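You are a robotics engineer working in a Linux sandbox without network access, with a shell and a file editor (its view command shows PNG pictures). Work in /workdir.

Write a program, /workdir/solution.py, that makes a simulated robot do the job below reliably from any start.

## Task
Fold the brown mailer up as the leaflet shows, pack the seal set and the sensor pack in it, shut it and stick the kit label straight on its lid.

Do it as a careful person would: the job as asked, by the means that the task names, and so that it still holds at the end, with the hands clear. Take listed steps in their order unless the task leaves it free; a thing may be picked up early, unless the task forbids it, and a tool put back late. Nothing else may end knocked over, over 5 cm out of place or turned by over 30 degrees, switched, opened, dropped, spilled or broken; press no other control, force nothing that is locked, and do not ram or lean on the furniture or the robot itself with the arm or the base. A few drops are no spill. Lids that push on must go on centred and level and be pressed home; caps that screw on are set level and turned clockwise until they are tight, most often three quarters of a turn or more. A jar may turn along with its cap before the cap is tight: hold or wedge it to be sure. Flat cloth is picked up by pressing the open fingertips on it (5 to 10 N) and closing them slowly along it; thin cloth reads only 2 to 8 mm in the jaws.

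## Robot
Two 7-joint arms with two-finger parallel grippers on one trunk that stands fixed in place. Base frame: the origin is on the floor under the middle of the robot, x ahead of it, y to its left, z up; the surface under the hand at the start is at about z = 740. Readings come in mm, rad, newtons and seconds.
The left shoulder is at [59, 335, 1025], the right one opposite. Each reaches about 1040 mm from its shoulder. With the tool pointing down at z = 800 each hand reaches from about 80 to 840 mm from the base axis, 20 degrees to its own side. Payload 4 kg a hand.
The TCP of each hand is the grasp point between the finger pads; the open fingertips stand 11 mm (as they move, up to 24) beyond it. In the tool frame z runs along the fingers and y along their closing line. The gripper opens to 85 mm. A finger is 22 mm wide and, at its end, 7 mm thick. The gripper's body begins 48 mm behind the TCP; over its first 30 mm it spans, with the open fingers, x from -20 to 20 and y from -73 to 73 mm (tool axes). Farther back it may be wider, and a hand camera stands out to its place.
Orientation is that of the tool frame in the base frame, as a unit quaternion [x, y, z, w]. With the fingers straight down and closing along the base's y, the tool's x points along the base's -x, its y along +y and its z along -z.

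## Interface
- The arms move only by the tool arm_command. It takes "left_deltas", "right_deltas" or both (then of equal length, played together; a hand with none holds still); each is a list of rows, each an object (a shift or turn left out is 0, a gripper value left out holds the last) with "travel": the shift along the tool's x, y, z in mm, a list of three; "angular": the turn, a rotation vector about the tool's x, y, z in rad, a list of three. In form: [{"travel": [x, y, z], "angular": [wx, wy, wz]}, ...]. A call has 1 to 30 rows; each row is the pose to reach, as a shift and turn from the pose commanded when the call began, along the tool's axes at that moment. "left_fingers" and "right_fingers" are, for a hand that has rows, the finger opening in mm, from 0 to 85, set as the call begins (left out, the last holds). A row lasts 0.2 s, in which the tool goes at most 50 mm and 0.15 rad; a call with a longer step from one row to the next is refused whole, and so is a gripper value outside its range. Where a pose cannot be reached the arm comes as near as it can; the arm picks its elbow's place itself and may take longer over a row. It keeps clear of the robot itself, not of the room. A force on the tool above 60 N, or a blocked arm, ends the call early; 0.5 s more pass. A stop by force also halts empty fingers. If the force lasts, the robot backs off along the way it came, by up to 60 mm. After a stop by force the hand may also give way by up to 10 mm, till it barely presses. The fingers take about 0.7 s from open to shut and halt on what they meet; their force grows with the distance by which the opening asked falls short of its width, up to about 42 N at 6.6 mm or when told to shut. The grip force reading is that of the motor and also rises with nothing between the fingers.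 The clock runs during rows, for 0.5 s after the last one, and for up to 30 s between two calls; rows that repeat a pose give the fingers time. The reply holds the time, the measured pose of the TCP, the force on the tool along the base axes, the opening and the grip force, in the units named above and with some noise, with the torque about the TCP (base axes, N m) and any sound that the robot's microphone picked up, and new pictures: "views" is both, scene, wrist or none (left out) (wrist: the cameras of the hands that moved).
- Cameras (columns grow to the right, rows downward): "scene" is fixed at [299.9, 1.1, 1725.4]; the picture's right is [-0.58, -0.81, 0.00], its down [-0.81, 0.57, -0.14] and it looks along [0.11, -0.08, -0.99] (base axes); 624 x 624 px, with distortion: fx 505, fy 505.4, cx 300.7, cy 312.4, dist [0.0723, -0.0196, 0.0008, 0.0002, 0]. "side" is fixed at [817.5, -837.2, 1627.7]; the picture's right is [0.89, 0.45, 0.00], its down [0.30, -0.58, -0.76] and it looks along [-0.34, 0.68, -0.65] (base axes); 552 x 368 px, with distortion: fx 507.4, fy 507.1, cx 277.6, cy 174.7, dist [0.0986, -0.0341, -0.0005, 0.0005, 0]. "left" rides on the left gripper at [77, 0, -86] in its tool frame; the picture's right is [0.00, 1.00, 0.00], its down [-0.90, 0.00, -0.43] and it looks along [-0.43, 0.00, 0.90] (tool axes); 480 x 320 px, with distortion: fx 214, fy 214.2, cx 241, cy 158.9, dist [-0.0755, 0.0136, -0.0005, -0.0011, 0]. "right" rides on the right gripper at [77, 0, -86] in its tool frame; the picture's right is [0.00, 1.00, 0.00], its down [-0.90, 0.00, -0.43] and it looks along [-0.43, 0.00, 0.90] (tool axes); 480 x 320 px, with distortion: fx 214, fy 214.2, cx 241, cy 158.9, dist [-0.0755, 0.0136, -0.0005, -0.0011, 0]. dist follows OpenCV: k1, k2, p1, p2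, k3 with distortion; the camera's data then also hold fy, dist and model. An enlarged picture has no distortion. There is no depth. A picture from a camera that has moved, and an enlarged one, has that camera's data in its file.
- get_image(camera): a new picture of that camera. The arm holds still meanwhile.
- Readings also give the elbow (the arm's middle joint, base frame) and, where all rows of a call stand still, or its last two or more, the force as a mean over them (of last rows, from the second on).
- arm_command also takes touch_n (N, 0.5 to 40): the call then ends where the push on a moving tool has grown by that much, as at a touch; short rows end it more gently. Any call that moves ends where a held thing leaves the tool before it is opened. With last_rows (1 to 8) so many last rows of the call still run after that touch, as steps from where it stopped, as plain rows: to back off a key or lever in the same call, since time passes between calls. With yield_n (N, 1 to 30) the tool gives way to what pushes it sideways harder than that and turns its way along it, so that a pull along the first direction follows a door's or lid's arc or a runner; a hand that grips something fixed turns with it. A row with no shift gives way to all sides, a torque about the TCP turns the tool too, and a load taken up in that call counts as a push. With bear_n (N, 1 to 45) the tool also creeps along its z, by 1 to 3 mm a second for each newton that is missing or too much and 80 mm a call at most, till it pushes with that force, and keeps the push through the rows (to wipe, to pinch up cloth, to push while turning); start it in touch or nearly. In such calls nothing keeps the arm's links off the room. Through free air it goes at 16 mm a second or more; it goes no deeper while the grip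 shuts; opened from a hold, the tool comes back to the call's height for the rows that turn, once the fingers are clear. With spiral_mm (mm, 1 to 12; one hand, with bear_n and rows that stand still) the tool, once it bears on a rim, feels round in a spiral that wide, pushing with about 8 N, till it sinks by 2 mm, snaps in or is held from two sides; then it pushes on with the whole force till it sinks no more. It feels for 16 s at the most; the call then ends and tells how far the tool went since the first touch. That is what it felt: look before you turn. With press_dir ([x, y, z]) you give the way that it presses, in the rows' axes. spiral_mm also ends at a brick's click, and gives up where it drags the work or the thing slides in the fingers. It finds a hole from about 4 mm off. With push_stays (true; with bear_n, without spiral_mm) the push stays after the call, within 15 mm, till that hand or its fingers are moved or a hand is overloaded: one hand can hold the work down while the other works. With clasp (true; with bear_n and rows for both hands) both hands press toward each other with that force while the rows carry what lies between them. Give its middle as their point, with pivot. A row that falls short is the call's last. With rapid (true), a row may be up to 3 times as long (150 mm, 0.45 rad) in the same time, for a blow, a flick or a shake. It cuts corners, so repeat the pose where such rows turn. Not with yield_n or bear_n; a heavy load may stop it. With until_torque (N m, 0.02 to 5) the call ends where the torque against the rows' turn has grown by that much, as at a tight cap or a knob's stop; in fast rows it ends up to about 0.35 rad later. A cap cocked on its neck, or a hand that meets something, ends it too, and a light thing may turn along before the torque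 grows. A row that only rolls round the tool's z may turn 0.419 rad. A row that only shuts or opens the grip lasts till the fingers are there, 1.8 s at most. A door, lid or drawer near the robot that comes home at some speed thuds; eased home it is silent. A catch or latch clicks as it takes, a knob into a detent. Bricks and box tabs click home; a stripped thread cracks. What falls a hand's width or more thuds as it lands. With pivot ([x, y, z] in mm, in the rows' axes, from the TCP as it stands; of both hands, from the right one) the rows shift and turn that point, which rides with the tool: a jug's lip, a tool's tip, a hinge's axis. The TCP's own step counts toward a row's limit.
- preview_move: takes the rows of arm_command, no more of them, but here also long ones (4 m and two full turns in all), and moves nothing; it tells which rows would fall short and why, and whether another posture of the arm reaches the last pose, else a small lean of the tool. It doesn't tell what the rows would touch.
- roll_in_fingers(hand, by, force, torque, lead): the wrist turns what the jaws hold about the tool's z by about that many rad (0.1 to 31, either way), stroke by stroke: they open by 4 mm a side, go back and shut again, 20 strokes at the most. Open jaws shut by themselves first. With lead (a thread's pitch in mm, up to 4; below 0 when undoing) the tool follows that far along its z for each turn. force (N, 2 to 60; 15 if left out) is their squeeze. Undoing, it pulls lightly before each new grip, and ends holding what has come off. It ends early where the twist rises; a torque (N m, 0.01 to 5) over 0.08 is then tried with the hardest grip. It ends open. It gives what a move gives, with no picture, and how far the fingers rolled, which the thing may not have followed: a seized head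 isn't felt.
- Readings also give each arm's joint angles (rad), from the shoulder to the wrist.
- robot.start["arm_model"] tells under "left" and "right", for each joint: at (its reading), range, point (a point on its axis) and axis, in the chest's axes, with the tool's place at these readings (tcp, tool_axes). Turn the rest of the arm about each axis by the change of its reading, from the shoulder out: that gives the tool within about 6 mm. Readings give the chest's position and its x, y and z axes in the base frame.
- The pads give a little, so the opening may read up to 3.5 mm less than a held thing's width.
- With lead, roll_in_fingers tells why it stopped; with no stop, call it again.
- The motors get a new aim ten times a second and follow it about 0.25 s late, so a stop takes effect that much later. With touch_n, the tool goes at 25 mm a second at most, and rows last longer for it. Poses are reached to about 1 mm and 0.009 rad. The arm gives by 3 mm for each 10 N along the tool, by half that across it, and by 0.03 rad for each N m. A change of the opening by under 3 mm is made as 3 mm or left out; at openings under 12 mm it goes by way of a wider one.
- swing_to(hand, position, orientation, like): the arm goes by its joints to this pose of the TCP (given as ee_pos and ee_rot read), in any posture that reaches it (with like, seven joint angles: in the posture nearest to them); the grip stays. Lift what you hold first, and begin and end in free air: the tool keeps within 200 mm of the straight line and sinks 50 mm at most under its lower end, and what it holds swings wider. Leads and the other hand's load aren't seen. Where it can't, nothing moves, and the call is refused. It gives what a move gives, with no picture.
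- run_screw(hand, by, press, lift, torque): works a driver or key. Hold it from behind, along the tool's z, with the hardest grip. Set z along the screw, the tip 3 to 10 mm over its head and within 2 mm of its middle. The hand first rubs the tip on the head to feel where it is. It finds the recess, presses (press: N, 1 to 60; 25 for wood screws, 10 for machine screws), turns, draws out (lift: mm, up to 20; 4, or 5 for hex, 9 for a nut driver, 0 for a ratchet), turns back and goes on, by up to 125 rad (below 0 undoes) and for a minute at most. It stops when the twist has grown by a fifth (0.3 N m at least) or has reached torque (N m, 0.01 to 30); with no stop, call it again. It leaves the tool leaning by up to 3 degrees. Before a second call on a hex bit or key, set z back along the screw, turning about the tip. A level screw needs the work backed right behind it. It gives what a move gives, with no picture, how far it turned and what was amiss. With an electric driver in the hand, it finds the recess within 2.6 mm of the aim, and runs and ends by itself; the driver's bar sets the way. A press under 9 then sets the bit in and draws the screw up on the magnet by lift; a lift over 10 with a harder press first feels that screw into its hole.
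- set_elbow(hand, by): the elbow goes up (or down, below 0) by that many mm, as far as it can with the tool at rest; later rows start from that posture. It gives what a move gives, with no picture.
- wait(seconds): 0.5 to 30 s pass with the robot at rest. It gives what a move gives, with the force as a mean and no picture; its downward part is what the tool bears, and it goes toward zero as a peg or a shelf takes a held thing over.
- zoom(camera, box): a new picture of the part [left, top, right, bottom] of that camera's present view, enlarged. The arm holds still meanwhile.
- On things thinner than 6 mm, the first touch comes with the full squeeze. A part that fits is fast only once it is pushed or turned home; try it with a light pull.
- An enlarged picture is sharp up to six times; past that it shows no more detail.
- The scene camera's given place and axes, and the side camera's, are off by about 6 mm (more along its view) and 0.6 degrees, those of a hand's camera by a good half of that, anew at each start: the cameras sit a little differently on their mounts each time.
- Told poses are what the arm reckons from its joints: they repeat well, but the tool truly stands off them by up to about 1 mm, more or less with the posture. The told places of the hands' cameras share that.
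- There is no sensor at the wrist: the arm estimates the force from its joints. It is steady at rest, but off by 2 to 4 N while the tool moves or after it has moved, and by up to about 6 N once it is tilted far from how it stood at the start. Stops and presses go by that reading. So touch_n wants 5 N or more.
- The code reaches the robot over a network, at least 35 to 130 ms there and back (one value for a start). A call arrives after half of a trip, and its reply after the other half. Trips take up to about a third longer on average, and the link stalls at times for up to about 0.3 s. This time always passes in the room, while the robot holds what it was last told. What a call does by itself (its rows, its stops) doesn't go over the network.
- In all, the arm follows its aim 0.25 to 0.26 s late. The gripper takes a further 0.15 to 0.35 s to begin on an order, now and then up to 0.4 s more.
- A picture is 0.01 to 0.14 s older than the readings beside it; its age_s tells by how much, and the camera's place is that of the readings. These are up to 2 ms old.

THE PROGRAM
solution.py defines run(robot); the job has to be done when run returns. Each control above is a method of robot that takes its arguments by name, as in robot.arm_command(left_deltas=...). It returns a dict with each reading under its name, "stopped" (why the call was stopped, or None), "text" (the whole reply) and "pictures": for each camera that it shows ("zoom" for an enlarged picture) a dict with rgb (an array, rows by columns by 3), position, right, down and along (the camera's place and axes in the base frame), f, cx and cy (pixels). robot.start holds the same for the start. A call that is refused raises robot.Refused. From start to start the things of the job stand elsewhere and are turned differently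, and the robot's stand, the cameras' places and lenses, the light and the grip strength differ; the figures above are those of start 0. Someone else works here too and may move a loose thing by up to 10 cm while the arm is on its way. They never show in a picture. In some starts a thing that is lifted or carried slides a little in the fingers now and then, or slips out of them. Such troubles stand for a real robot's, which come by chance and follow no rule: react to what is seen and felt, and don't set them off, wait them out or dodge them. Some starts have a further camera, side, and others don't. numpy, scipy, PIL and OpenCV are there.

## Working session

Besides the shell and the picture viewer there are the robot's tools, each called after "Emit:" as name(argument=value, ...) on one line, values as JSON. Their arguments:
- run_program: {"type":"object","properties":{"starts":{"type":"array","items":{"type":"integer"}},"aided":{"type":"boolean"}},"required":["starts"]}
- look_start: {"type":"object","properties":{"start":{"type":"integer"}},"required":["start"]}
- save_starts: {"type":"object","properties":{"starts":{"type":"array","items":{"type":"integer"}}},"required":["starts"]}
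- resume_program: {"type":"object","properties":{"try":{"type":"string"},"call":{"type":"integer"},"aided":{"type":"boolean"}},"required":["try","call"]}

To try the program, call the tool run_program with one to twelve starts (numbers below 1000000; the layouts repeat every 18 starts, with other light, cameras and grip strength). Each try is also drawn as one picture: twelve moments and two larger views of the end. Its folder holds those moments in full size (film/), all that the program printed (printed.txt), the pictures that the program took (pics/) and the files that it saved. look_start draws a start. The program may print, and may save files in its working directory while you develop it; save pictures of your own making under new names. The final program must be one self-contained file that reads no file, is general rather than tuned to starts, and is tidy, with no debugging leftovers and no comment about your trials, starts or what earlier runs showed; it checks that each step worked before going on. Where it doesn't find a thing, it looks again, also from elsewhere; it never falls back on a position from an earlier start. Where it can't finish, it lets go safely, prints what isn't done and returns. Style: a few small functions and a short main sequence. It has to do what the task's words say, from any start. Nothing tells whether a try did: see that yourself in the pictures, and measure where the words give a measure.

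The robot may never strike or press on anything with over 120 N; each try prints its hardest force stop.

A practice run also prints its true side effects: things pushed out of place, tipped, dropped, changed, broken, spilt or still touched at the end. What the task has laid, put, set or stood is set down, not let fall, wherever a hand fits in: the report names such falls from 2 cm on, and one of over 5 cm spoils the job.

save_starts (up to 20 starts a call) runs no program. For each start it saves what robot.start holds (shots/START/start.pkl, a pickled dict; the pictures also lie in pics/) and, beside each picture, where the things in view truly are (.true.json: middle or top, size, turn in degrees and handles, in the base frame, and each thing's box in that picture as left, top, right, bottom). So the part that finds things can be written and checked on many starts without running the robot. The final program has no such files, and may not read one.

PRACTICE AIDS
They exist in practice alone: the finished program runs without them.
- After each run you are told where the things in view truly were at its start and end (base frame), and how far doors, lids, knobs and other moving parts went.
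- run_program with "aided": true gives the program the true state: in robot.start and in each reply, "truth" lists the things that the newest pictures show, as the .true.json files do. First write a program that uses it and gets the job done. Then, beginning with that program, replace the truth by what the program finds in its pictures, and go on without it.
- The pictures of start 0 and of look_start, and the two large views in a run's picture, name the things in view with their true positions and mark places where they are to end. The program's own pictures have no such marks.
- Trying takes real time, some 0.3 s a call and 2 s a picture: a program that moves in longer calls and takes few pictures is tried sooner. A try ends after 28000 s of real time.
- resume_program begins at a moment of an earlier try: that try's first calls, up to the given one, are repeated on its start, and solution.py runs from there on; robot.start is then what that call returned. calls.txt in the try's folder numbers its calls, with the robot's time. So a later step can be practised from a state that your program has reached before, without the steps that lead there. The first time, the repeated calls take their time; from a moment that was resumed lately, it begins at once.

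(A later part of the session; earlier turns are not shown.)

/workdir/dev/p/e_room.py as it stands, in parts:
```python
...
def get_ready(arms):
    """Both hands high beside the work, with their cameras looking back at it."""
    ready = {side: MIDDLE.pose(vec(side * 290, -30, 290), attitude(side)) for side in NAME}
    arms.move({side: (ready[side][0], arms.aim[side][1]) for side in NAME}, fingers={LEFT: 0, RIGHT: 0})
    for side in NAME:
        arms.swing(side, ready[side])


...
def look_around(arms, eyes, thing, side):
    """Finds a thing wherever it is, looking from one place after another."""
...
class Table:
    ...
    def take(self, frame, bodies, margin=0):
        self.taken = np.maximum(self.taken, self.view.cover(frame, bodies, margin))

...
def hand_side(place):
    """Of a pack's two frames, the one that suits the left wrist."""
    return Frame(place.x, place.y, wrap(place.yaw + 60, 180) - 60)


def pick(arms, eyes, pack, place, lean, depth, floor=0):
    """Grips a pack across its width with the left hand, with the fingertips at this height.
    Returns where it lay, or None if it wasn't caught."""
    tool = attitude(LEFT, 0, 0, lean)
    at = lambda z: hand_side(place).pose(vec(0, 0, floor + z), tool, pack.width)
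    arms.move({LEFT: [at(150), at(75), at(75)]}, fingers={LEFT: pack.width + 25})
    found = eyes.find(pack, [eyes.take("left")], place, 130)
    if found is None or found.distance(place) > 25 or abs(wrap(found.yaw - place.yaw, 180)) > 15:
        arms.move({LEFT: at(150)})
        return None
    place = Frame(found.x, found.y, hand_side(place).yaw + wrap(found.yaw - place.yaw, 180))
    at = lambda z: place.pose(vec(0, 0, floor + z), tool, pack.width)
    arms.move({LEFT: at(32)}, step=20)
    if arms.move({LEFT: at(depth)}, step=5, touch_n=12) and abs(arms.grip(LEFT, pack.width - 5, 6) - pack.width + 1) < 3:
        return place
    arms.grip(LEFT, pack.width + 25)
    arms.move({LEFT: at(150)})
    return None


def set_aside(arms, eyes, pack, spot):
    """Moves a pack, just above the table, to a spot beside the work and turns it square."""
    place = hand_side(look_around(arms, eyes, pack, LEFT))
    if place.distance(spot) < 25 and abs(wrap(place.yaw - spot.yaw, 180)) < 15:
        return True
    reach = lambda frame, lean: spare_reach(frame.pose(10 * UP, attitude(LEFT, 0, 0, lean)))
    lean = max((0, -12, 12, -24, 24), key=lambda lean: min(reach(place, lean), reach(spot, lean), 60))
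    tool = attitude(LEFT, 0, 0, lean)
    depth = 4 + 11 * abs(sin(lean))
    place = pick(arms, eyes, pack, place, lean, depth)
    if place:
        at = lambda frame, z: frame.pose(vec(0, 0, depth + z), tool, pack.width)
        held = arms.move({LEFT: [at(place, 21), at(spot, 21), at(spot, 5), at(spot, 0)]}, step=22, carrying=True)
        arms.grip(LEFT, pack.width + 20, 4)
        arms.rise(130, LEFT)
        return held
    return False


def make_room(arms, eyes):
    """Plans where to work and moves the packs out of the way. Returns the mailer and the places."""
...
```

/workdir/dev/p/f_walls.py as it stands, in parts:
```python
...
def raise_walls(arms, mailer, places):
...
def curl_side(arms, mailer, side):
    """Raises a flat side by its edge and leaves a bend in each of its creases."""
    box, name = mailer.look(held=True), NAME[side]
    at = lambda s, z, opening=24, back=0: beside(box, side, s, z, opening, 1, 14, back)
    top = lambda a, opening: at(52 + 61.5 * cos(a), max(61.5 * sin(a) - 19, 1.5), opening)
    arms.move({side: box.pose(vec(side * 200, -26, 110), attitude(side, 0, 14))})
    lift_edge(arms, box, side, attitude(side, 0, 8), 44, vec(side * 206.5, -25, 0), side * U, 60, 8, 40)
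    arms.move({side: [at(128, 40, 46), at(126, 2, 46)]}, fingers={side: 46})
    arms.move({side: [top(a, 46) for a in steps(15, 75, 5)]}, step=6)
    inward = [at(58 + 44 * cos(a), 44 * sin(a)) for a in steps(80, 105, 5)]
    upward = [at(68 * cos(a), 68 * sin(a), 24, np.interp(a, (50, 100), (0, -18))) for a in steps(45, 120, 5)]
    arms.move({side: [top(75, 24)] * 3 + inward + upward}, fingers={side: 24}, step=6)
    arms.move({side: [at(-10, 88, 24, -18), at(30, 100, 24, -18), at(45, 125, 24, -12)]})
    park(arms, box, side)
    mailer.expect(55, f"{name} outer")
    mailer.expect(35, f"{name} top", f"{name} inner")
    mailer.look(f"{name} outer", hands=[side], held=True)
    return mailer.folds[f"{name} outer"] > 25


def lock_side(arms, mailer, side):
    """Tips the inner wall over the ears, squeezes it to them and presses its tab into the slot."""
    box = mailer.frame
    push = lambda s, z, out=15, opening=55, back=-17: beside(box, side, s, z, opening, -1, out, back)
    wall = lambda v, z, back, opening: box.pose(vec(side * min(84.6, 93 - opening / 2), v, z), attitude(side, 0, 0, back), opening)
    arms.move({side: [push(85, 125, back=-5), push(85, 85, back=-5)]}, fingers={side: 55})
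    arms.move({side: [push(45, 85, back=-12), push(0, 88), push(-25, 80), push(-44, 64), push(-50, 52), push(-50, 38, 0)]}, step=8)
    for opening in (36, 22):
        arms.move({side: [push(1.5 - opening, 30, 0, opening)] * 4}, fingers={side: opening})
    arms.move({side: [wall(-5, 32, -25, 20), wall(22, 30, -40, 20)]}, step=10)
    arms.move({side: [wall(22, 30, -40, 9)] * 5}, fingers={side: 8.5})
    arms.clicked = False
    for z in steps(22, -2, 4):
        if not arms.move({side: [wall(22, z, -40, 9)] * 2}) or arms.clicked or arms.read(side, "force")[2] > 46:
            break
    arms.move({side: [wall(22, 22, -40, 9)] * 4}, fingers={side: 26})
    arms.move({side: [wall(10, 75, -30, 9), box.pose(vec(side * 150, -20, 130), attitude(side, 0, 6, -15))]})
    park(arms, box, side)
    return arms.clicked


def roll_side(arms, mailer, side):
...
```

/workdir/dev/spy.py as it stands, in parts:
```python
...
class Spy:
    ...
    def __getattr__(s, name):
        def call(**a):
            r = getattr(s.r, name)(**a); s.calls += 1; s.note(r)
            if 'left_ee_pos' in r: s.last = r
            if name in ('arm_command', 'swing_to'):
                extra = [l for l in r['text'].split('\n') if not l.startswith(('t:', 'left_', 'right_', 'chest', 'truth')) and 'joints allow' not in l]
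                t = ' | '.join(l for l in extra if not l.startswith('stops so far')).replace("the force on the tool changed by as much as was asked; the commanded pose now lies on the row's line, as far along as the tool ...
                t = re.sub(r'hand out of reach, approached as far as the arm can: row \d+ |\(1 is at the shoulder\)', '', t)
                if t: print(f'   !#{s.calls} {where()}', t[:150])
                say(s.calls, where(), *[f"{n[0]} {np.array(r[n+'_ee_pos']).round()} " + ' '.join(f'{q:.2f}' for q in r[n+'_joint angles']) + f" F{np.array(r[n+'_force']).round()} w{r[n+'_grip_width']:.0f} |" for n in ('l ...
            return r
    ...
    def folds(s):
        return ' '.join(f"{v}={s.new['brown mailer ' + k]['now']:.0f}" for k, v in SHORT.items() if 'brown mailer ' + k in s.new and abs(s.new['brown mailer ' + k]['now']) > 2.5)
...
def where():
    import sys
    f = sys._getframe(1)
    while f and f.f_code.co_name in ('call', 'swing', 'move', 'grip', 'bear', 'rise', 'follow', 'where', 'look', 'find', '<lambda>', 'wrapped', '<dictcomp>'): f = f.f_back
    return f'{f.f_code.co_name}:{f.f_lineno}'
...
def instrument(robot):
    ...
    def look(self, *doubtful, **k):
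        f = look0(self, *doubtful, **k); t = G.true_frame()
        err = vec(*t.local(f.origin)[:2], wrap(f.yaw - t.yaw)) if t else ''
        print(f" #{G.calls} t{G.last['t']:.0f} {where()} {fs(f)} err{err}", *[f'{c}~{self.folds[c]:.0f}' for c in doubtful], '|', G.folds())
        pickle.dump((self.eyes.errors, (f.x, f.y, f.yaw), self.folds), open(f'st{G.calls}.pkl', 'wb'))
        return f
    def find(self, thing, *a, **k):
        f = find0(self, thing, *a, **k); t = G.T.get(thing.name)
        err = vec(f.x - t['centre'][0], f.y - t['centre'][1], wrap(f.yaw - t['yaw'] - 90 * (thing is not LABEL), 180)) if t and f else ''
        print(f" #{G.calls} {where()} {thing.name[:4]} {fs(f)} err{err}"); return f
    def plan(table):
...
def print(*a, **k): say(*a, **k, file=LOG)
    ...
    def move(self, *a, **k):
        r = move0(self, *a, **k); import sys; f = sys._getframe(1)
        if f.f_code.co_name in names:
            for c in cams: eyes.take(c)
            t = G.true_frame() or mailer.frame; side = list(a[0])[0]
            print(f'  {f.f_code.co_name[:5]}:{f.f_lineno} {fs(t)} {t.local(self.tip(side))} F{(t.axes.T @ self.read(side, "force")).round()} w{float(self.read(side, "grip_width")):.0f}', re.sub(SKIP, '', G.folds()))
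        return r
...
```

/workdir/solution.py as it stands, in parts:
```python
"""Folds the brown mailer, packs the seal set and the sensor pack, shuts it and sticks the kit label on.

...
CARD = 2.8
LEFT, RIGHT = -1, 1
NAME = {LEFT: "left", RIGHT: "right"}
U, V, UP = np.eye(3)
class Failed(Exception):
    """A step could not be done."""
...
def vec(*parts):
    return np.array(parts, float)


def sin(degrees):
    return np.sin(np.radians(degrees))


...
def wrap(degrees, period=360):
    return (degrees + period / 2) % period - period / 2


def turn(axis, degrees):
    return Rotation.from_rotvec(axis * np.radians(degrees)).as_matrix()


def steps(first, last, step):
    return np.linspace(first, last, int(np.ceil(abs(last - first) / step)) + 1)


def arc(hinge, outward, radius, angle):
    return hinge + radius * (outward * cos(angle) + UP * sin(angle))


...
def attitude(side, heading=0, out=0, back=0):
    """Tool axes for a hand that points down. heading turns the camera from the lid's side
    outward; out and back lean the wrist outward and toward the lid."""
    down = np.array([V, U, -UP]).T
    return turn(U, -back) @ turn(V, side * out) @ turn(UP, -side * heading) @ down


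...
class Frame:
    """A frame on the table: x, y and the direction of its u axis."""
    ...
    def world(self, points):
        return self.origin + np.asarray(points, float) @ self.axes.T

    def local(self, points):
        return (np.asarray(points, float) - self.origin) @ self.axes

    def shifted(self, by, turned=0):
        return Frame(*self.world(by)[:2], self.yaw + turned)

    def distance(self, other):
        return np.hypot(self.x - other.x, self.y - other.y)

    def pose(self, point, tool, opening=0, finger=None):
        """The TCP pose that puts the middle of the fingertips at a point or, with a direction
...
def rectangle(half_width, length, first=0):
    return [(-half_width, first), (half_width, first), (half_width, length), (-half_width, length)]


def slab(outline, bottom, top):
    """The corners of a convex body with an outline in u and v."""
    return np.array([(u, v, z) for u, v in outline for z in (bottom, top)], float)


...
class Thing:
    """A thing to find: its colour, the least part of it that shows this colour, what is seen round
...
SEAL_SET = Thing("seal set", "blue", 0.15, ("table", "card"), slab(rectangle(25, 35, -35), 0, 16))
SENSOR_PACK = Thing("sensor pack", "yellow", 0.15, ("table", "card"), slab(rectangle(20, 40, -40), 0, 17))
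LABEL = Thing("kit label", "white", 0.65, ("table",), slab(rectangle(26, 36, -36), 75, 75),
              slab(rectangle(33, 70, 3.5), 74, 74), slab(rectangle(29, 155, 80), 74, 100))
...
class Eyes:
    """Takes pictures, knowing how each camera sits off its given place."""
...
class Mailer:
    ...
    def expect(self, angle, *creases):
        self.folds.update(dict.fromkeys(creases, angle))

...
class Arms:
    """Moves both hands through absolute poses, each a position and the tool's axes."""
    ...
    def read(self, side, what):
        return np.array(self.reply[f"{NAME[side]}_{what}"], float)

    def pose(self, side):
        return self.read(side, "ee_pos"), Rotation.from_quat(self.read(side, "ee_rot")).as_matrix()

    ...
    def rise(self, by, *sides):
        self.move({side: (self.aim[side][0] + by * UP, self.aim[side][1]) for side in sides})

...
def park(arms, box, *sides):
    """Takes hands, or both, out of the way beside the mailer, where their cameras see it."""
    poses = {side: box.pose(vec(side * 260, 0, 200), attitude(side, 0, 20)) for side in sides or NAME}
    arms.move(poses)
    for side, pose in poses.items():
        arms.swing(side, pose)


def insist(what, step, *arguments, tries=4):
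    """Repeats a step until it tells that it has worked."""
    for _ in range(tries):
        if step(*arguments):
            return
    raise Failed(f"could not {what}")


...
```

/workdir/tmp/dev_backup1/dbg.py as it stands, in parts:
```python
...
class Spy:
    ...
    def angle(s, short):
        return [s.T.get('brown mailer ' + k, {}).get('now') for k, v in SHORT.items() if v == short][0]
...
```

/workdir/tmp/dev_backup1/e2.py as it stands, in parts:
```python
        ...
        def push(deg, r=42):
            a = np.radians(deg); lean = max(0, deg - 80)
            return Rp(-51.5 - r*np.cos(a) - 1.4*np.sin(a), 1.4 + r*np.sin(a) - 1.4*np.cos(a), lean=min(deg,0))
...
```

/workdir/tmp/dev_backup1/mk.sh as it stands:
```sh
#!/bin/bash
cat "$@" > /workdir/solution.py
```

```bash
cd /workdir/dev; python3 - <<'E'
s=open('p/f_walls.py').read()
s=s.replace("[push(85, 125, back=-5), push(85, 85, back=-5)]","[push(85, 125, back=-5), push(85, 72, back=-5)]").replace("push(45, 85, back=-12)","push(45, 78, back=-12)")
s=s.replace("""    for z in steps(22, -2, 4):
""","""    for z in (20, 10, 4, *steps(0, -15, 2.5)):
""").replace('arms.read(side, "force")[2] > 46','arms.read(side, "force")[2] > 52')
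s=s.replace("""    mailer.expect(35, f"{name} top", f"{name} inner")
""","""    mailer.expect(25, f"{name} top", f"{name} inner")
""")
open('p/f_walls.py','w').write(s)
s=open('p/e_room.py').read()
a=s.index('def pick('); b=s.index('def set_aside')
s=s[:a]+'''def pick(arms, eyes, pack, place, lean, depth, play=25):
    """Grips a pack across its width with the left hand, with the fingertips at this height.
    Returns where it lay, or None if it wasn't caught."""
    place = hand_side(place)
    at = lambda z: place.pose(vec(0, 0, z), attitude(LEFT, 0, 0, lean), pack.width)
    arms.move({LEFT: [at(150), at(80), at(80)]}, fingers={LEFT: pack.width + play})
    found = eyes.find(pack, [eyes.take("left")], place, 130)
    if found and found.distance(place) < 25 and abs(wrap(found.yaw - place.yaw, 180)) < 15:
        place = Frame(found.x, found.y, place.yaw + wrap(found.yaw - place.yaw, 180))
        arms.move({LEFT: [at(80), at(32)]}, step=20)
        if arms.move({LEFT: at(depth)}, step=5, touch_n=12) and abs(arms.grip(LEFT, pack.width - 5, 6) - pack.width + 1) < 3:
            return place
        arms.grip(LEFT, pack.width + play)
    arms.move({LEFT: at(150)})
    return None


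'''+s[b:]
s=s.replace("place = hand_side(look_around(arms, eyes, pack, LEFT))\n    if place.distance(spot)","place = hand_side(look_around(arms, eyes, pack, LEFT))\n    if place.distance(spot)")
open('p/e_room.py','w').write(s)
E
cat > p/g_pack.py <<'E'
# ---------------------------------------------------------------- packing

def inside(box, place):
    return bool(np.all(abs(box.local(place.origin)[:2]) < (80, 50)))


def lies_well(arms, mailer, pack):
    """Whether a pack lies square in the mailer, clear of where the lid's wings will come down."""
    box = mailer.frame
    arms.move({LEFT: [box.pose(vec(0, -35, 150), attitude(LEFT, 0, 0, -28))] * 2})
    place = mailer.eyes.find(pack, [mailer.eyes.take("left")], box, 110)
    park(arms, box, LEFT)
    return place is not None and bool(np.all(abs(box.local(place.world(pack.bodies[0]))[:, :2]) < (63, 53)))


def pack_in(arms, mailer, pack, u):
    """Lays a pack in the mailer, u from its middle, with the hand tilted away from the near wall."""
    place = look_around(arms, mailer.eyes, pack, LEFT)
    within = inside(mailer.look(), place)
    place = pick(arms, mailer.eyes, pack, place, -28, 9 + CARD * within, 14 if within else 25)
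    if place is None:
        return False
    tool, tilt = attitude(LEFT, 0, 0, -28), turn(V, -16 * np.sign(u))
    carry = lambda frame, *point: frame.pose(vec(*point), tool, pack.width)
    floor = vec(u, 0, CARD + pack.width / 2 * sin(16))
    put = lambda z, v: mailer.frame.pose(floor + v * V + tilt @ UP * (9 + z), tilt @ tool, pack.width)
    way = [carry(place, 0, 0, 80)] if within else [carry(place, 0, 0, 30), carry(mailer.frame, -190, -10, 30)]
    if arms.move({LEFT: way}, step=22, carrying=True):
        box = mailer.look()
        way = [] if within else [carry(box, -160, -15, 85), carry(box, -60, -15, 85)]
        if arms.move({LEFT: way + [put(66, -8), put(55, -4)]}, step=22, carrying=True):
            arms.move({LEFT: [put(30, -2), put(0, 2)]}, step=5, carrying=True, touch_n=12)
    arms.grip(LEFT, pack.width + 7, 4)
    position, axes = arms.aim[LEFT]
    arms.move({LEFT: [(position + tilt @ UP * 25 + 0 * V, axes), (position + mailer.frame.axes @ tilt @ vec(0, -20, 90), axes)]})
    park(arms, mailer.frame, LEFT)
    mailer.look()
    return lies_well(arms, mailer, pack)


E
python3 - <<'E'
s=open('/workdir/dev/p/g_pack.py').read()
s=s.replace("""    arms.move({LEFT: [(position + tilt @ UP * 25 + 0 * V, axes), (position + mailer.frame.axes @ tilt @ vec(0, -20, 90), axes)]})
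""","""    arms.move({LEFT: [(position + mailer.frame.axes @ tilt @ by, axes) for by in (vec(0, -5, 25), vec(0, -25, 90))]})
""")
open('/workdir/dev/p/g_pack.py','w').write(s)
E
cat > p/h_lid.py <<'E'
# ---------------------------------------------------------------- shutting the lid

HINGE = vec(0, 51.5, 58.5)
LID = 99.7


def slope(angle):
    """Toward the front wall and up by an angle."""
    return arc(0, -V, 1, angle)


def corner(tool, toward):
    """From the middle of the shut fingertips to their corner that leads in a direction."""
    return tool @ (np.sign(toward @ tool) * (11, 7, 0))


def astride(box, side, u, up, ahead, opening):
    """Jaws on either side of the raised lid, with the front finger's tip so far ahead of it."""
    point = HINGE + side * u * U + up * slope(85) + ahead * slope(-5)
    return box.pose(point, attitude(side, 90, 58, -5), opening, -V)


def pinch_wing(arms, box, side):
    """Sweeps a wing forward and pinches it flat to the lid, so that it springs back square."""
    at = lambda beyond, up, ahead: astride(box, side, 77 + beyond, up, ahead, 50)
    arms.move({side: [at(85, 100, 25), at(85, 90, -30), at(18, 58, -30)]}, fingers={side: 50})
    arms.move({side: [at(18, 58, 10), at(14, 58, 22), at(0, 58, 28), at(-22, 58, 25)]}, step=10)
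    arms.move({side: [astride(box, side, 52, 57, 2, 3)] * 6}, fingers={side: 0.5})


def free_wing(arms, box, side):
    arms.move({side: [astride(box, side, 55, 60, 58, 70)] * 5}, fingers={side: 70})
    arms.move({side: [astride(box, side, 110, 95, 58, 70), astride(box, side, 160, 130, 58, 70)]})


def bend_tuck(arms, box):
    crease, tool = HINGE + LID * slope(85) + 25 * U, attitude(RIGHT, 0, 45)
    at = lambda a, radius=34: box.pose(crease + radius * slope(85 - a) - corner(tool, slope(-5 - a)), tool)
    arms.move({RIGHT: [box.pose(vec(130, 60, 230), tool), box.pose(vec(100, 80, 215), tool), at(-25)]}, fingers={RIGHT: 0})
    arms.move({RIGHT: [at(a) for a in steps(-25, 120, 10)]}, step=12)
    arms.move({RIGHT: [at(100), at(70, 40), at(45, 50), box.pose(vec(80, 60, 230), tool)]})


def fold_lid(arms, mailer, place):
    """Slides the mailer to a place by its lid, and folds the lid's wings and tuck forward."""
    arms.move({LEFT: astride(mailer.frame, LEFT, 160, 130, 30, 60)}, fingers={LEFT: 60})
    box = mailer.look()
    arms.move({LEFT: [astride(box, LEFT, 160, 130, 30, 60), astride(box, LEFT, 42, 80, 30, 60)]}, step=20)
    arms.move({LEFT: [astride(box, LEFT, 42, 80, 1.5, 3)] * 6}, fingers={LEFT: 0.5})
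    arms.move({LEFT: astride(place, LEFT, 42, 80, 1.5, 3)}, step=8)
    arms.move({RIGHT: astride(place, RIGHT, 160, 130, 30, 60)})
    pinch_wing(arms, place, RIGHT)
    arms.grip(LEFT, 50, 4)
    pinch_wing(arms, place, LEFT)
    free_wing(arms, place, RIGHT)
    bend_tuck(arms, place)
    free_wing(arms, place, LEFT)
    park(arms, place)
    mailer.frame = place
    mailer.expect(103, "left wing", "right wing")
    mailer.expect(56, "tuck")
    mailer.look("left wing", "right wing", "tuck", hands=NAME)
    return min(mailer.folds["left wing"], mailer.folds["right wing"]) > 75 and mailer.folds["tuck"] > 30


def shut_lid(arms, mailer):
    """The right hand lowers the lid by its hinge while the left steers the tuck in behind the front wall."""
    def clamp(lid, behind=0, above=0):
        lean = 12.3 + 0.93 * lid
        return box.pose(vec(-6, 49.5 + 3.8 * sin(lean) + behind, 51 + above), attitude(RIGHT, 90, 20, lean), 60, V)

    def tuck(lid, bend, radius, gap=0, lean=-17):
        tool, normal = attitude(LEFT, 0, 22, lean), slope(lid - bend + 90)
        point = HINGE + LID * slope(lid) + radius * slope(lid - bend) + (CARD / 2 + gap) * normal
        return box.pose(point - corner(tool, V - UP), tool)
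    box = mailer.look()
    arms.move({LEFT: [box.pose(vec(-160, 20, 230), attitude(LEFT, 30, 25)), tuck(80, 55, 13, 50, 0)],
               RIGHT: box.pose(vec(190, 110, 170), attitude(RIGHT, 90, 25, 25))}, fingers={LEFT: 0, RIGHT: 60})
    arms.move({LEFT: [tuck(a, 55, 13, np.interp(a, (55, 80), (0, 10)), 0) for a in steps(80, 34, 4)]}, step=10)
    arms.move({RIGHT: [clamp(36, 50, 50), clamp(36, 25, 10)]})
    arms.move({RIGHT: clamp(37)}, step=8)
    arms.move({LEFT: [tuck(40, 50, 13, 10, 0), tuck(40, 50, 36, 10)]})
    arms.move({LEFT: [tuck(41, a, np.interp(a, (60, 120), (36, 33))) for a in steps(50, 123, 8)]}, step=8)
    for lid, bend, radius in ((30, 123, 33), (22, 114, 29)):
        arms.move({RIGHT: [clamp(lid - 3)] * 2, LEFT: tuck(lid, bend, radius)}, step=5)
    arms.move({LEFT: tuck(22, 114, 25, 20)}, step=5)
    for lid in (10, 3, -3):
        arms.move({RIGHT: [clamp(lid)] * 2}, step=5)
    arms.move({LEFT: box.pose(vec(-160, -50, 160), attitude(LEFT, 0, 22)), RIGHT: [clamp(5, 8), clamp(5, 20, 100)]})
    park(arms, box)
    mailer.expect(90, "lid", "tuck")
    mailer.look("lid", hands=NAME)
    return mailer.folds["lid"] > 80


E
cat > p/i_label.py <<'E'
# ---------------------------------------------------------------- the label

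def loose_label(height):
    return Thing("kit label", "white", 0.5, ("table", "card"), slab(rectangle(26, 36, -36), height, height))


def take_label(arms, eyes):
    """Pinches the label's free corner from the side and peels it off. Returns the frame of the grip,
    whose u axis points at the wrist, or None if the label had been moved."""
    label = look_around(arms, eyes, LABEL, RIGHT)
    arms.move({RIGHT: [label.pose(vec(0, -20, 165), attitude(RIGHT))] * 2}, fingers={RIGHT: 30})
    label = eyes.find(LABEL, [eyes.take("right")], label, 130)
    if label is None:
        return None
    grip = label.shifted(vec(14, -23, 0), -np.clip(wrap(label.yaw + 85), 0, 16))
    at = lambda *by: grip.pose(LABEL.top * UP + by, attitude(RIGHT, 0, 82))
    arms.move({RIGHT: [grip.pose(vec(60, -30, 180), attitude(RIGHT, 0, 40)), at(50, -10, 50), at(42, 0, 0)]})
    still = eyes.find(LABEL, [eyes.take("scene", label.world(LABEL.top * UP), 150)], label, 130)
    if still is None or still.distance(label) > 10:
        arms.move({RIGHT: at(50, -10, 100)})
        return None
    arms.move({RIGHT: at(0, 0, 0)}, step=12)
    arms.grip(RIGHT, 0, 6)
    peel = lambda v, z: at(*grip.axes.T @ label.axes @ vec(0, v, z))
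    arms.move({RIGHT: peel(-8, 8)}, step=4, carrying=True)
    arms.move({RIGHT: peel(-50, 40)}, step=8, carrying=True)
    arms.move({RIGHT: peel(-50, 85)}, carrying=True)
    return grip.yaw - label.yaw


def lay_label(arms, mailer, goal, grip):
    """Lays the label's far edge on the lid, pins it there and slides the lower finger out from under it."""
    at = lambda u, z: grip.pose(vec(u, 0, 57 + z), attitude(RIGHT, 0, 65))
    on = lambda u, v, z, opening=0: goal.pose(vec(u, v, 57.5 + v / 40 + z), attitude(LEFT, 90, 0, -1.5), opening)
    arms.move({RIGHT: at(-1, 45), LEFT: on(-107, 0, 80)}, fingers={LEFT: 44}, carrying=True)
    arms.move({RIGHT: [at(-1, 19), at(0, 13)], LEFT: on(-21, 0, 25, 44)}, step=8)
    arms.move({LEFT: [on(-21, 0, 3, 44), on(-21, 0, -7, 44)]}, step=5)
    arms.move({RIGHT: [at(0, 17)] * 5}, fingers={RIGHT: 13})
    arms.move({RIGHT: at(34, 17)}, step=4)
    arms.move({RIGHT: at(170, 110), LEFT: [on(-21, 0, 10, 44)] * 2})
    arms.move({LEFT: [on(-17, 0, 15)] * 3}, fingers={LEFT: 0})
    for u in (-15, 1, 17):
        arms.move({LEFT: [on(u, v, z) for v in (0, 14, 28, -14, -28) for z in (8, 8, -5, -5, -5, 8, 8)]})
    arms.rise(60, LEFT)
    park(arms, mailer.frame)


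def stick_label(arms, mailer):
    """Takes the label, sees how it sits in the fingers and sticks it on square."""
    eyes, skew = mailer.eyes, take_label(arms, mailer.eyes)
    if skew is None:
        return False
    goal = mailer.look().shifted(17 * U)
    grip = goal.shifted(vec(14, -23, 0), skew)
    arms.move({RIGHT: [grip.pose(vec(120, 0, 160), attitude(RIGHT, 0, 82)), grip.pose(110 * UP, attitude(RIGHT, 0, 82))],
               LEFT: goal.pose(vec(-70, 0, 170), attitude(LEFT, -90 * 0, 20))}, step=22, carrying=True)
    held = eyes.find(loose_label(110), [eyes.take("scene", goal.world(110 * UP), 130), eyes.take("left")], goal, 110)
    if held is None:
        arms.grip(RIGHT, 30)
        park(arms, mailer.frame)
        return False
    goal = mailer.look(hands=[LEFT]).shifted(17 * U)
    lay_label(arms, mailer, goal, goal.shifted(held.local(grip.origin), wrap(grip.yaw - held.yaw)))
    box = mailer.look(hands=NAME)
    stuck = eyes.find(loose_label(59), [eyes.take("scene", box.world(59 * UP), 130)], box, 110)
    if stuck is None or not inside(box, stuck) or abs(wrap(stuck.yaw - box.yaw, 180)) > 6:
        raise Failed("the label does not sit straight on the lid")
    return True


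E
cat > p/z_run.py <<'E'
# ---------------------------------------------------------------- the job

def let_go(arms):
    """Opens both hands and lifts them clear."""
    for side in NAME:
        arms.grip(side, min(float(arms.read(side, "grip_width")) + 25, 85))
    arms.rise(130, LEFT, RIGHT)


def do_job(arms, eyes):
    get_ready(arms)
    mailer, places = make_room(arms, eyes)
    raise_walls(arms, mailer, places)
    for side in (LEFT, RIGHT):
        roll_side(arms, mailer, side)
    for pack, u in ((SEAL_SET, -31), (SENSOR_PACK, 34)):
        insist(f"pack the {pack.name}", pack_in, arms, mailer, pack, u)
    insist("fold the lid's flaps", fold_lid, arms, mailer, places["lid"])
    insist("shut the lid", shut_lid, arms, mailer)
    insist("stick the label on", stick_label, arms, mailer)


def run(robot):
    arms = Arms(robot)
    try:
        do_job(arms, Eyes(robot))
    except (Failed, robot.Refused) as trouble:
        print(f"Not done: {trouble}; the steps after it are left undone too.")
        let_go(arms)
E
cat > t1.py <<'E'
run0 = run
def run(robot):
    run0(instrument(robot))
    say(open('log.txt').read().split('\n')[-2][:200])
E
python3 - <<'E'
s=open('/workdir/dev/spy.py').read()
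s=s.replace("wrap(f.yaw - t['yaw'] - 90 * (thing is not LABEL), 180)","wrap(f.yaw - t['yaw'] - 90 * (thing.name != 'kit label'), 180)")
s=s.replace("""        print(f" #{G.calls} t{G.last['t']:.0f} {where()}""","""        if doubtful or not t or np.abs(err).max() > 2.5: print(f" #{G.calls} t{G.last['t']:.0f} {where()}""")
s=s.replace("""        print(f" #{G.calls} {where()} {thing.name[:4]}""","""        if not (t and f) or np.abs(err).max() > 3 or thing.name == 'kit label': print(f" #{G.calls} {where()} {thing.name[:4]}""")
s=s.replace("                if t: print(f'   !#","                if t and not re.fullmatch(r'stopped in row \\d+ \\(\\w+ hand\\): left', t): print(f'   !#")
open('/workdir/dev/spy.py','w').write(s)
E
./mk.sh p/*.py spy.py t1.py; python3 -c "
import ast;ast.parse(open('/workdir/solution.py').read())"
```

```text
(no output)
```

Emit:
run_program(starts=[0,3], aided=true)

```text
start 0: the program ran to its end; ended at 50 s after 34 calls; force stops 0; side effects: none; picture: runs/050_start0/film.png
truly, at the start (base frame, mm): brown mailer middle [368.0, -28.0, 741.0], turned -108.0 degrees; seal set middle [571.0, 192.0, 748.0], turned -169.0 degrees; brown mailer inside top [371.0, -29.0, 743.0], turned -108.0 degrees; sensor pack middle [469.0, 273.0, 748.0], turned 141.0 degrees; kit label middle [508.0, -305.0, 815.0], turned -79.0 degrees; brown mailer right lid wing middle [488.0, -171.0, 741.0], turned to 0.0 degrees (shut 90.0, open 0.0); label dispenser middle [592.0, -289.0, 797.0], turned -79.0 degrees; brown mailer lid middle [518.0, -78.0, 741.0], turned to -0.0 degrees (shut 90.0, open 0.0); brown mailer tuck flap middle [589.0, -102.0, 741.0], turned to -0.0 degrees (shut 90.0, open 0.0); brown mailer right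 back ear middle [408.0, -155.0, 741.0], turned to 0.0 degrees (shut 90.0, open 0.0); brown mailer back wall middle [444.0, -53.0, 741.0], turned to -0.0 degrees (shut 90.0, open 0.0); brown mailer left inner wall middle [424.0, 142.0, 741.0], turned to -0.0 degrees (shut 90.0, open 0.0); brown mailer left wall top middle [415.0, 113.0, 741.0], turned to -0.0 degrees (shut 90.0, open 0.0); brown mailer left lid wing middle [549.0, 14.0, 741.0], turned to 0.0 degrees (shut 90.0, open 0.0); brown mailer right outer wall middle [331.0, -139.0, 741.0], turned to -0.0 degrees (shut 90.0, open 0.0); brown mailer left outer wall middle [405.0, 83.0, 741.0], turned to -0.0 degrees (shut 90.0, open 0.0)
truly, at the end (base frame, mm): brown mailer middle [368.0, -28.0, 741.0], turned -108.0 degrees; seal set middle [571.0, 192.0, 748.0], turned -169.0 degrees; brown mailer inside top [371.0, -29.0, 743.0], turned -108.0 degrees; sensor pack middle [469.0, 273.0, 748.0], turned 141.0 degrees; kit label middle [508.0, -305.0, 815.0], turned -79.0 degrees; label dispenser middle [592.0, -289.0, 797.0], turned -79.0 degrees; brown mailer right lid wing middle [488.0, -171.0, 741.0], turned to 0.0 degrees (shut 90.0, open 0.0); brown mailer right back ear middle [408.0, -155.0, 741.0], turned to 0.0 degrees (shut 90.0, open 0.0); brown mailer right inner wall middle [311.0, -199.0, 741.0], turned to -0.0 degrees (shut 90.0, open 0.0); leaflet middle [783.0, 58.0, 873.0], turned -86.0 degrees
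truly, parts that move: brown mailer right lid wing turns from 90 (shut) to 0 (open) degrees: 0 at the start, 0 to 0 on the way, 0 at the end; brown mailer lid turns from 90 (shut) to 0 (open) degrees: -0 at the start, -0 to -0 on the way, -0 at the end; brown mailer tuck flap turns from 90 (shut) to 0 (open) degrees: -0 at the start, -0 to -0 on the way, -0 at the end; brown mailer right back ear turns from 90 (shut) to 0 (open) degrees: 0 at the start, 0 to 0 on the way, 0 at the end; brown mailer back wall turns from 90 (shut) to 0 (open) degrees: -0 at the start, -0 to -0 on the way, -0 at the end; brown mailer left inner wall turns from 90 (shut) to 0 (open) degrees: -0 at the start, -0 to -0 on the way, -0 at the end; brown mailer left wall top turns from 90 (shut) to 0 (open) degrees: -0 at the start, -0 to -0 on the way, -0 at the end; brown mailer left lid wing turns from 90 (shut) to 0 (open) degrees: 0 at the start, 0 to 0 on the way, 0 at the end
Not done: could not find the seal set; the steps after it are left undone too.

start 3: the program ran to its end; ended at 50 s after 34 calls; force stops 0; side effects: none; picture: runs/050_start3/film.png
truly, at the start (base frame, mm): brown mailer middle [340.0, -116.0, 741.0], turned -103.0 degrees; seal set middle [569.0, 50.0, 748.0], turned -91.0 degrees; brown mailer inside top [344.0, -117.0, 743.0], turned -103.0 degrees; sensor pack middle [483.0, 130.0, 748.0], turned -122.0 degrees; kit label middle [465.0, -415.0, 815.0], turned -127.0 degrees; brown mailer left inner wall middle [380.0, 59.0, 741.0], turned to -0.0 degrees (shut 90.0, open 0.0); brown mailer left wall top middle [373.0, 29.0, 741.0], turned to -0.0 degrees (shut 90.0, open 0.0); brown mailer left back ear middle [440.0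, -29.0, 741.0], turned to 0.0 degrees (shut 90.0, open 0.0); brown mailer left outer wall middle [366.0, -2.0, 741.0], turned to -0.0 degrees (shut 90.0, open 0.0); brown mailer left lid wing middle [517.0, -56.0, 741.0], turned to 0.0 degrees (shut 90.0, open 0.0); label dispenser middle [533.0, -466.0, 797.0], turned -127.0 degrees; brown mailer left front ear middle [287.0, 6.0, 741.0], turned to -0.0 degrees (shut 90.0, open 0.0); brown mailer right lid wing middle [473.0, -247.0, 741.0], turned to 0.0 degrees (shut 90.0, open 0.0); brown mailer right back ear middle [393.0, -239.0, 741.0], turned to 0.0 degrees (shut 90.0, open 0.0); brown mailer back wall middle [418.0, -134.0, 741.0], turned to -0.0 degrees (shut 90.0, open 0.0); brown mailer right inner wall middle [300.0, -292.0, 741.0], turned to -0.0 degrees (shut 90.0, open 0.0)
truly, at the end (base frame, mm): brown mailer middle [340.0, -116.0, 741.0], turned -103.0 degrees; seal set middle [569.0, 50.0, 748.0], turned -91.0 degrees; brown mailer inside top [344.0, -117.0, 743.0], turned -103.0 degrees; sensor pack middle [483.0, 130.0, 748.0], turned -122.0 degrees; kit label middle [465.0, -415.0, 815.0], turned -127.0 degrees; label dispenser middle [533.0, -466.0, 797.0], turned -127.0 degrees; brown mailer right lid wing middle [473.0, -247.0, 741.0], turned to 0.0 degrees (shut 90.0, open 0.0); brown mailer right back ear middle [393.0, -239.0, 741.0], turned to 0.0 degrees (shut 90.0, open 0.0); brown mailer right inner wall middle [300.0, -292.0, 741.0], turned to -0.0 degrees (shut 90.0, open 0.0); brown mailer right wall top middle [307.0, -262.0, 741.0], turned to -0.0 degrees (shut 90.0, open 0.0); brown mailer right outer wall middle [314.0, -231.0, 741.0], turned to -0.0 degrees (shut 90.0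, open 0.0); brown mailer lid middle [495.0, -152.0, 741.0], turned to -0.0 degrees (shut 90.0, open 0.0); brown mailer back wall middle [418.0, -134.0, 741.0], turned to -0.0 degrees (shut 90.0, open 0.0); brown mailer tuck flap middle [567.0, -168.0, 741.0], turned to -0.0 degrees (shut 90.0, open 0.0)
truly, parts that move: brown mailer left inner wall turns from 90 (shut) to 0 (open) degrees: -0 at the start, -0 to -0 on the way, -0 at the end; brown mailer left wall top turns from 90 (shut) to 0 (open) degrees: -0 at the start, -0 to -0 on the way, -0 at the end; brown mailer left back ear turns from 90 (shut) to 0 (open) degrees: 0 at the start, 0 to 0 on the way, 0 at the end; brown mailer left outer wall turns from 90 (shut) to 0 (open) degrees: -0 at the start, -0 to -0 on the way, -0 at the end; brown mailer left lid wing turns from 90 (shut) to 0 (open) degrees: 0 at the start, 0 to 0 on the way, 0 at the end; brown mailer left front ear turns from 90 (shut) to 0 (open) degrees: -0 at the start, -0 to -0 on the way, -0 at the end; brown mailer right lid wing turns from 90 (shut) to 0 (open) degrees: 0 at the start, 0 to 0 on the way, 0 at the end; brown mailer right back ear turns from 90 (shut) to 0 (open) degrees: 0 at the start, 0 to 0 on the way, 0 at the end
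Not done: could not find the seal set; the steps after it are left undone too.
```

```bash
cd /workdir/runs; for d in 050*; do cut -c1-190 $d/log.txt; echo; done
```

```text
Not done: could not find the seal set; the steps after it are left undone too.

Not done: could not find the seal set; the steps after it are left undone too.
```

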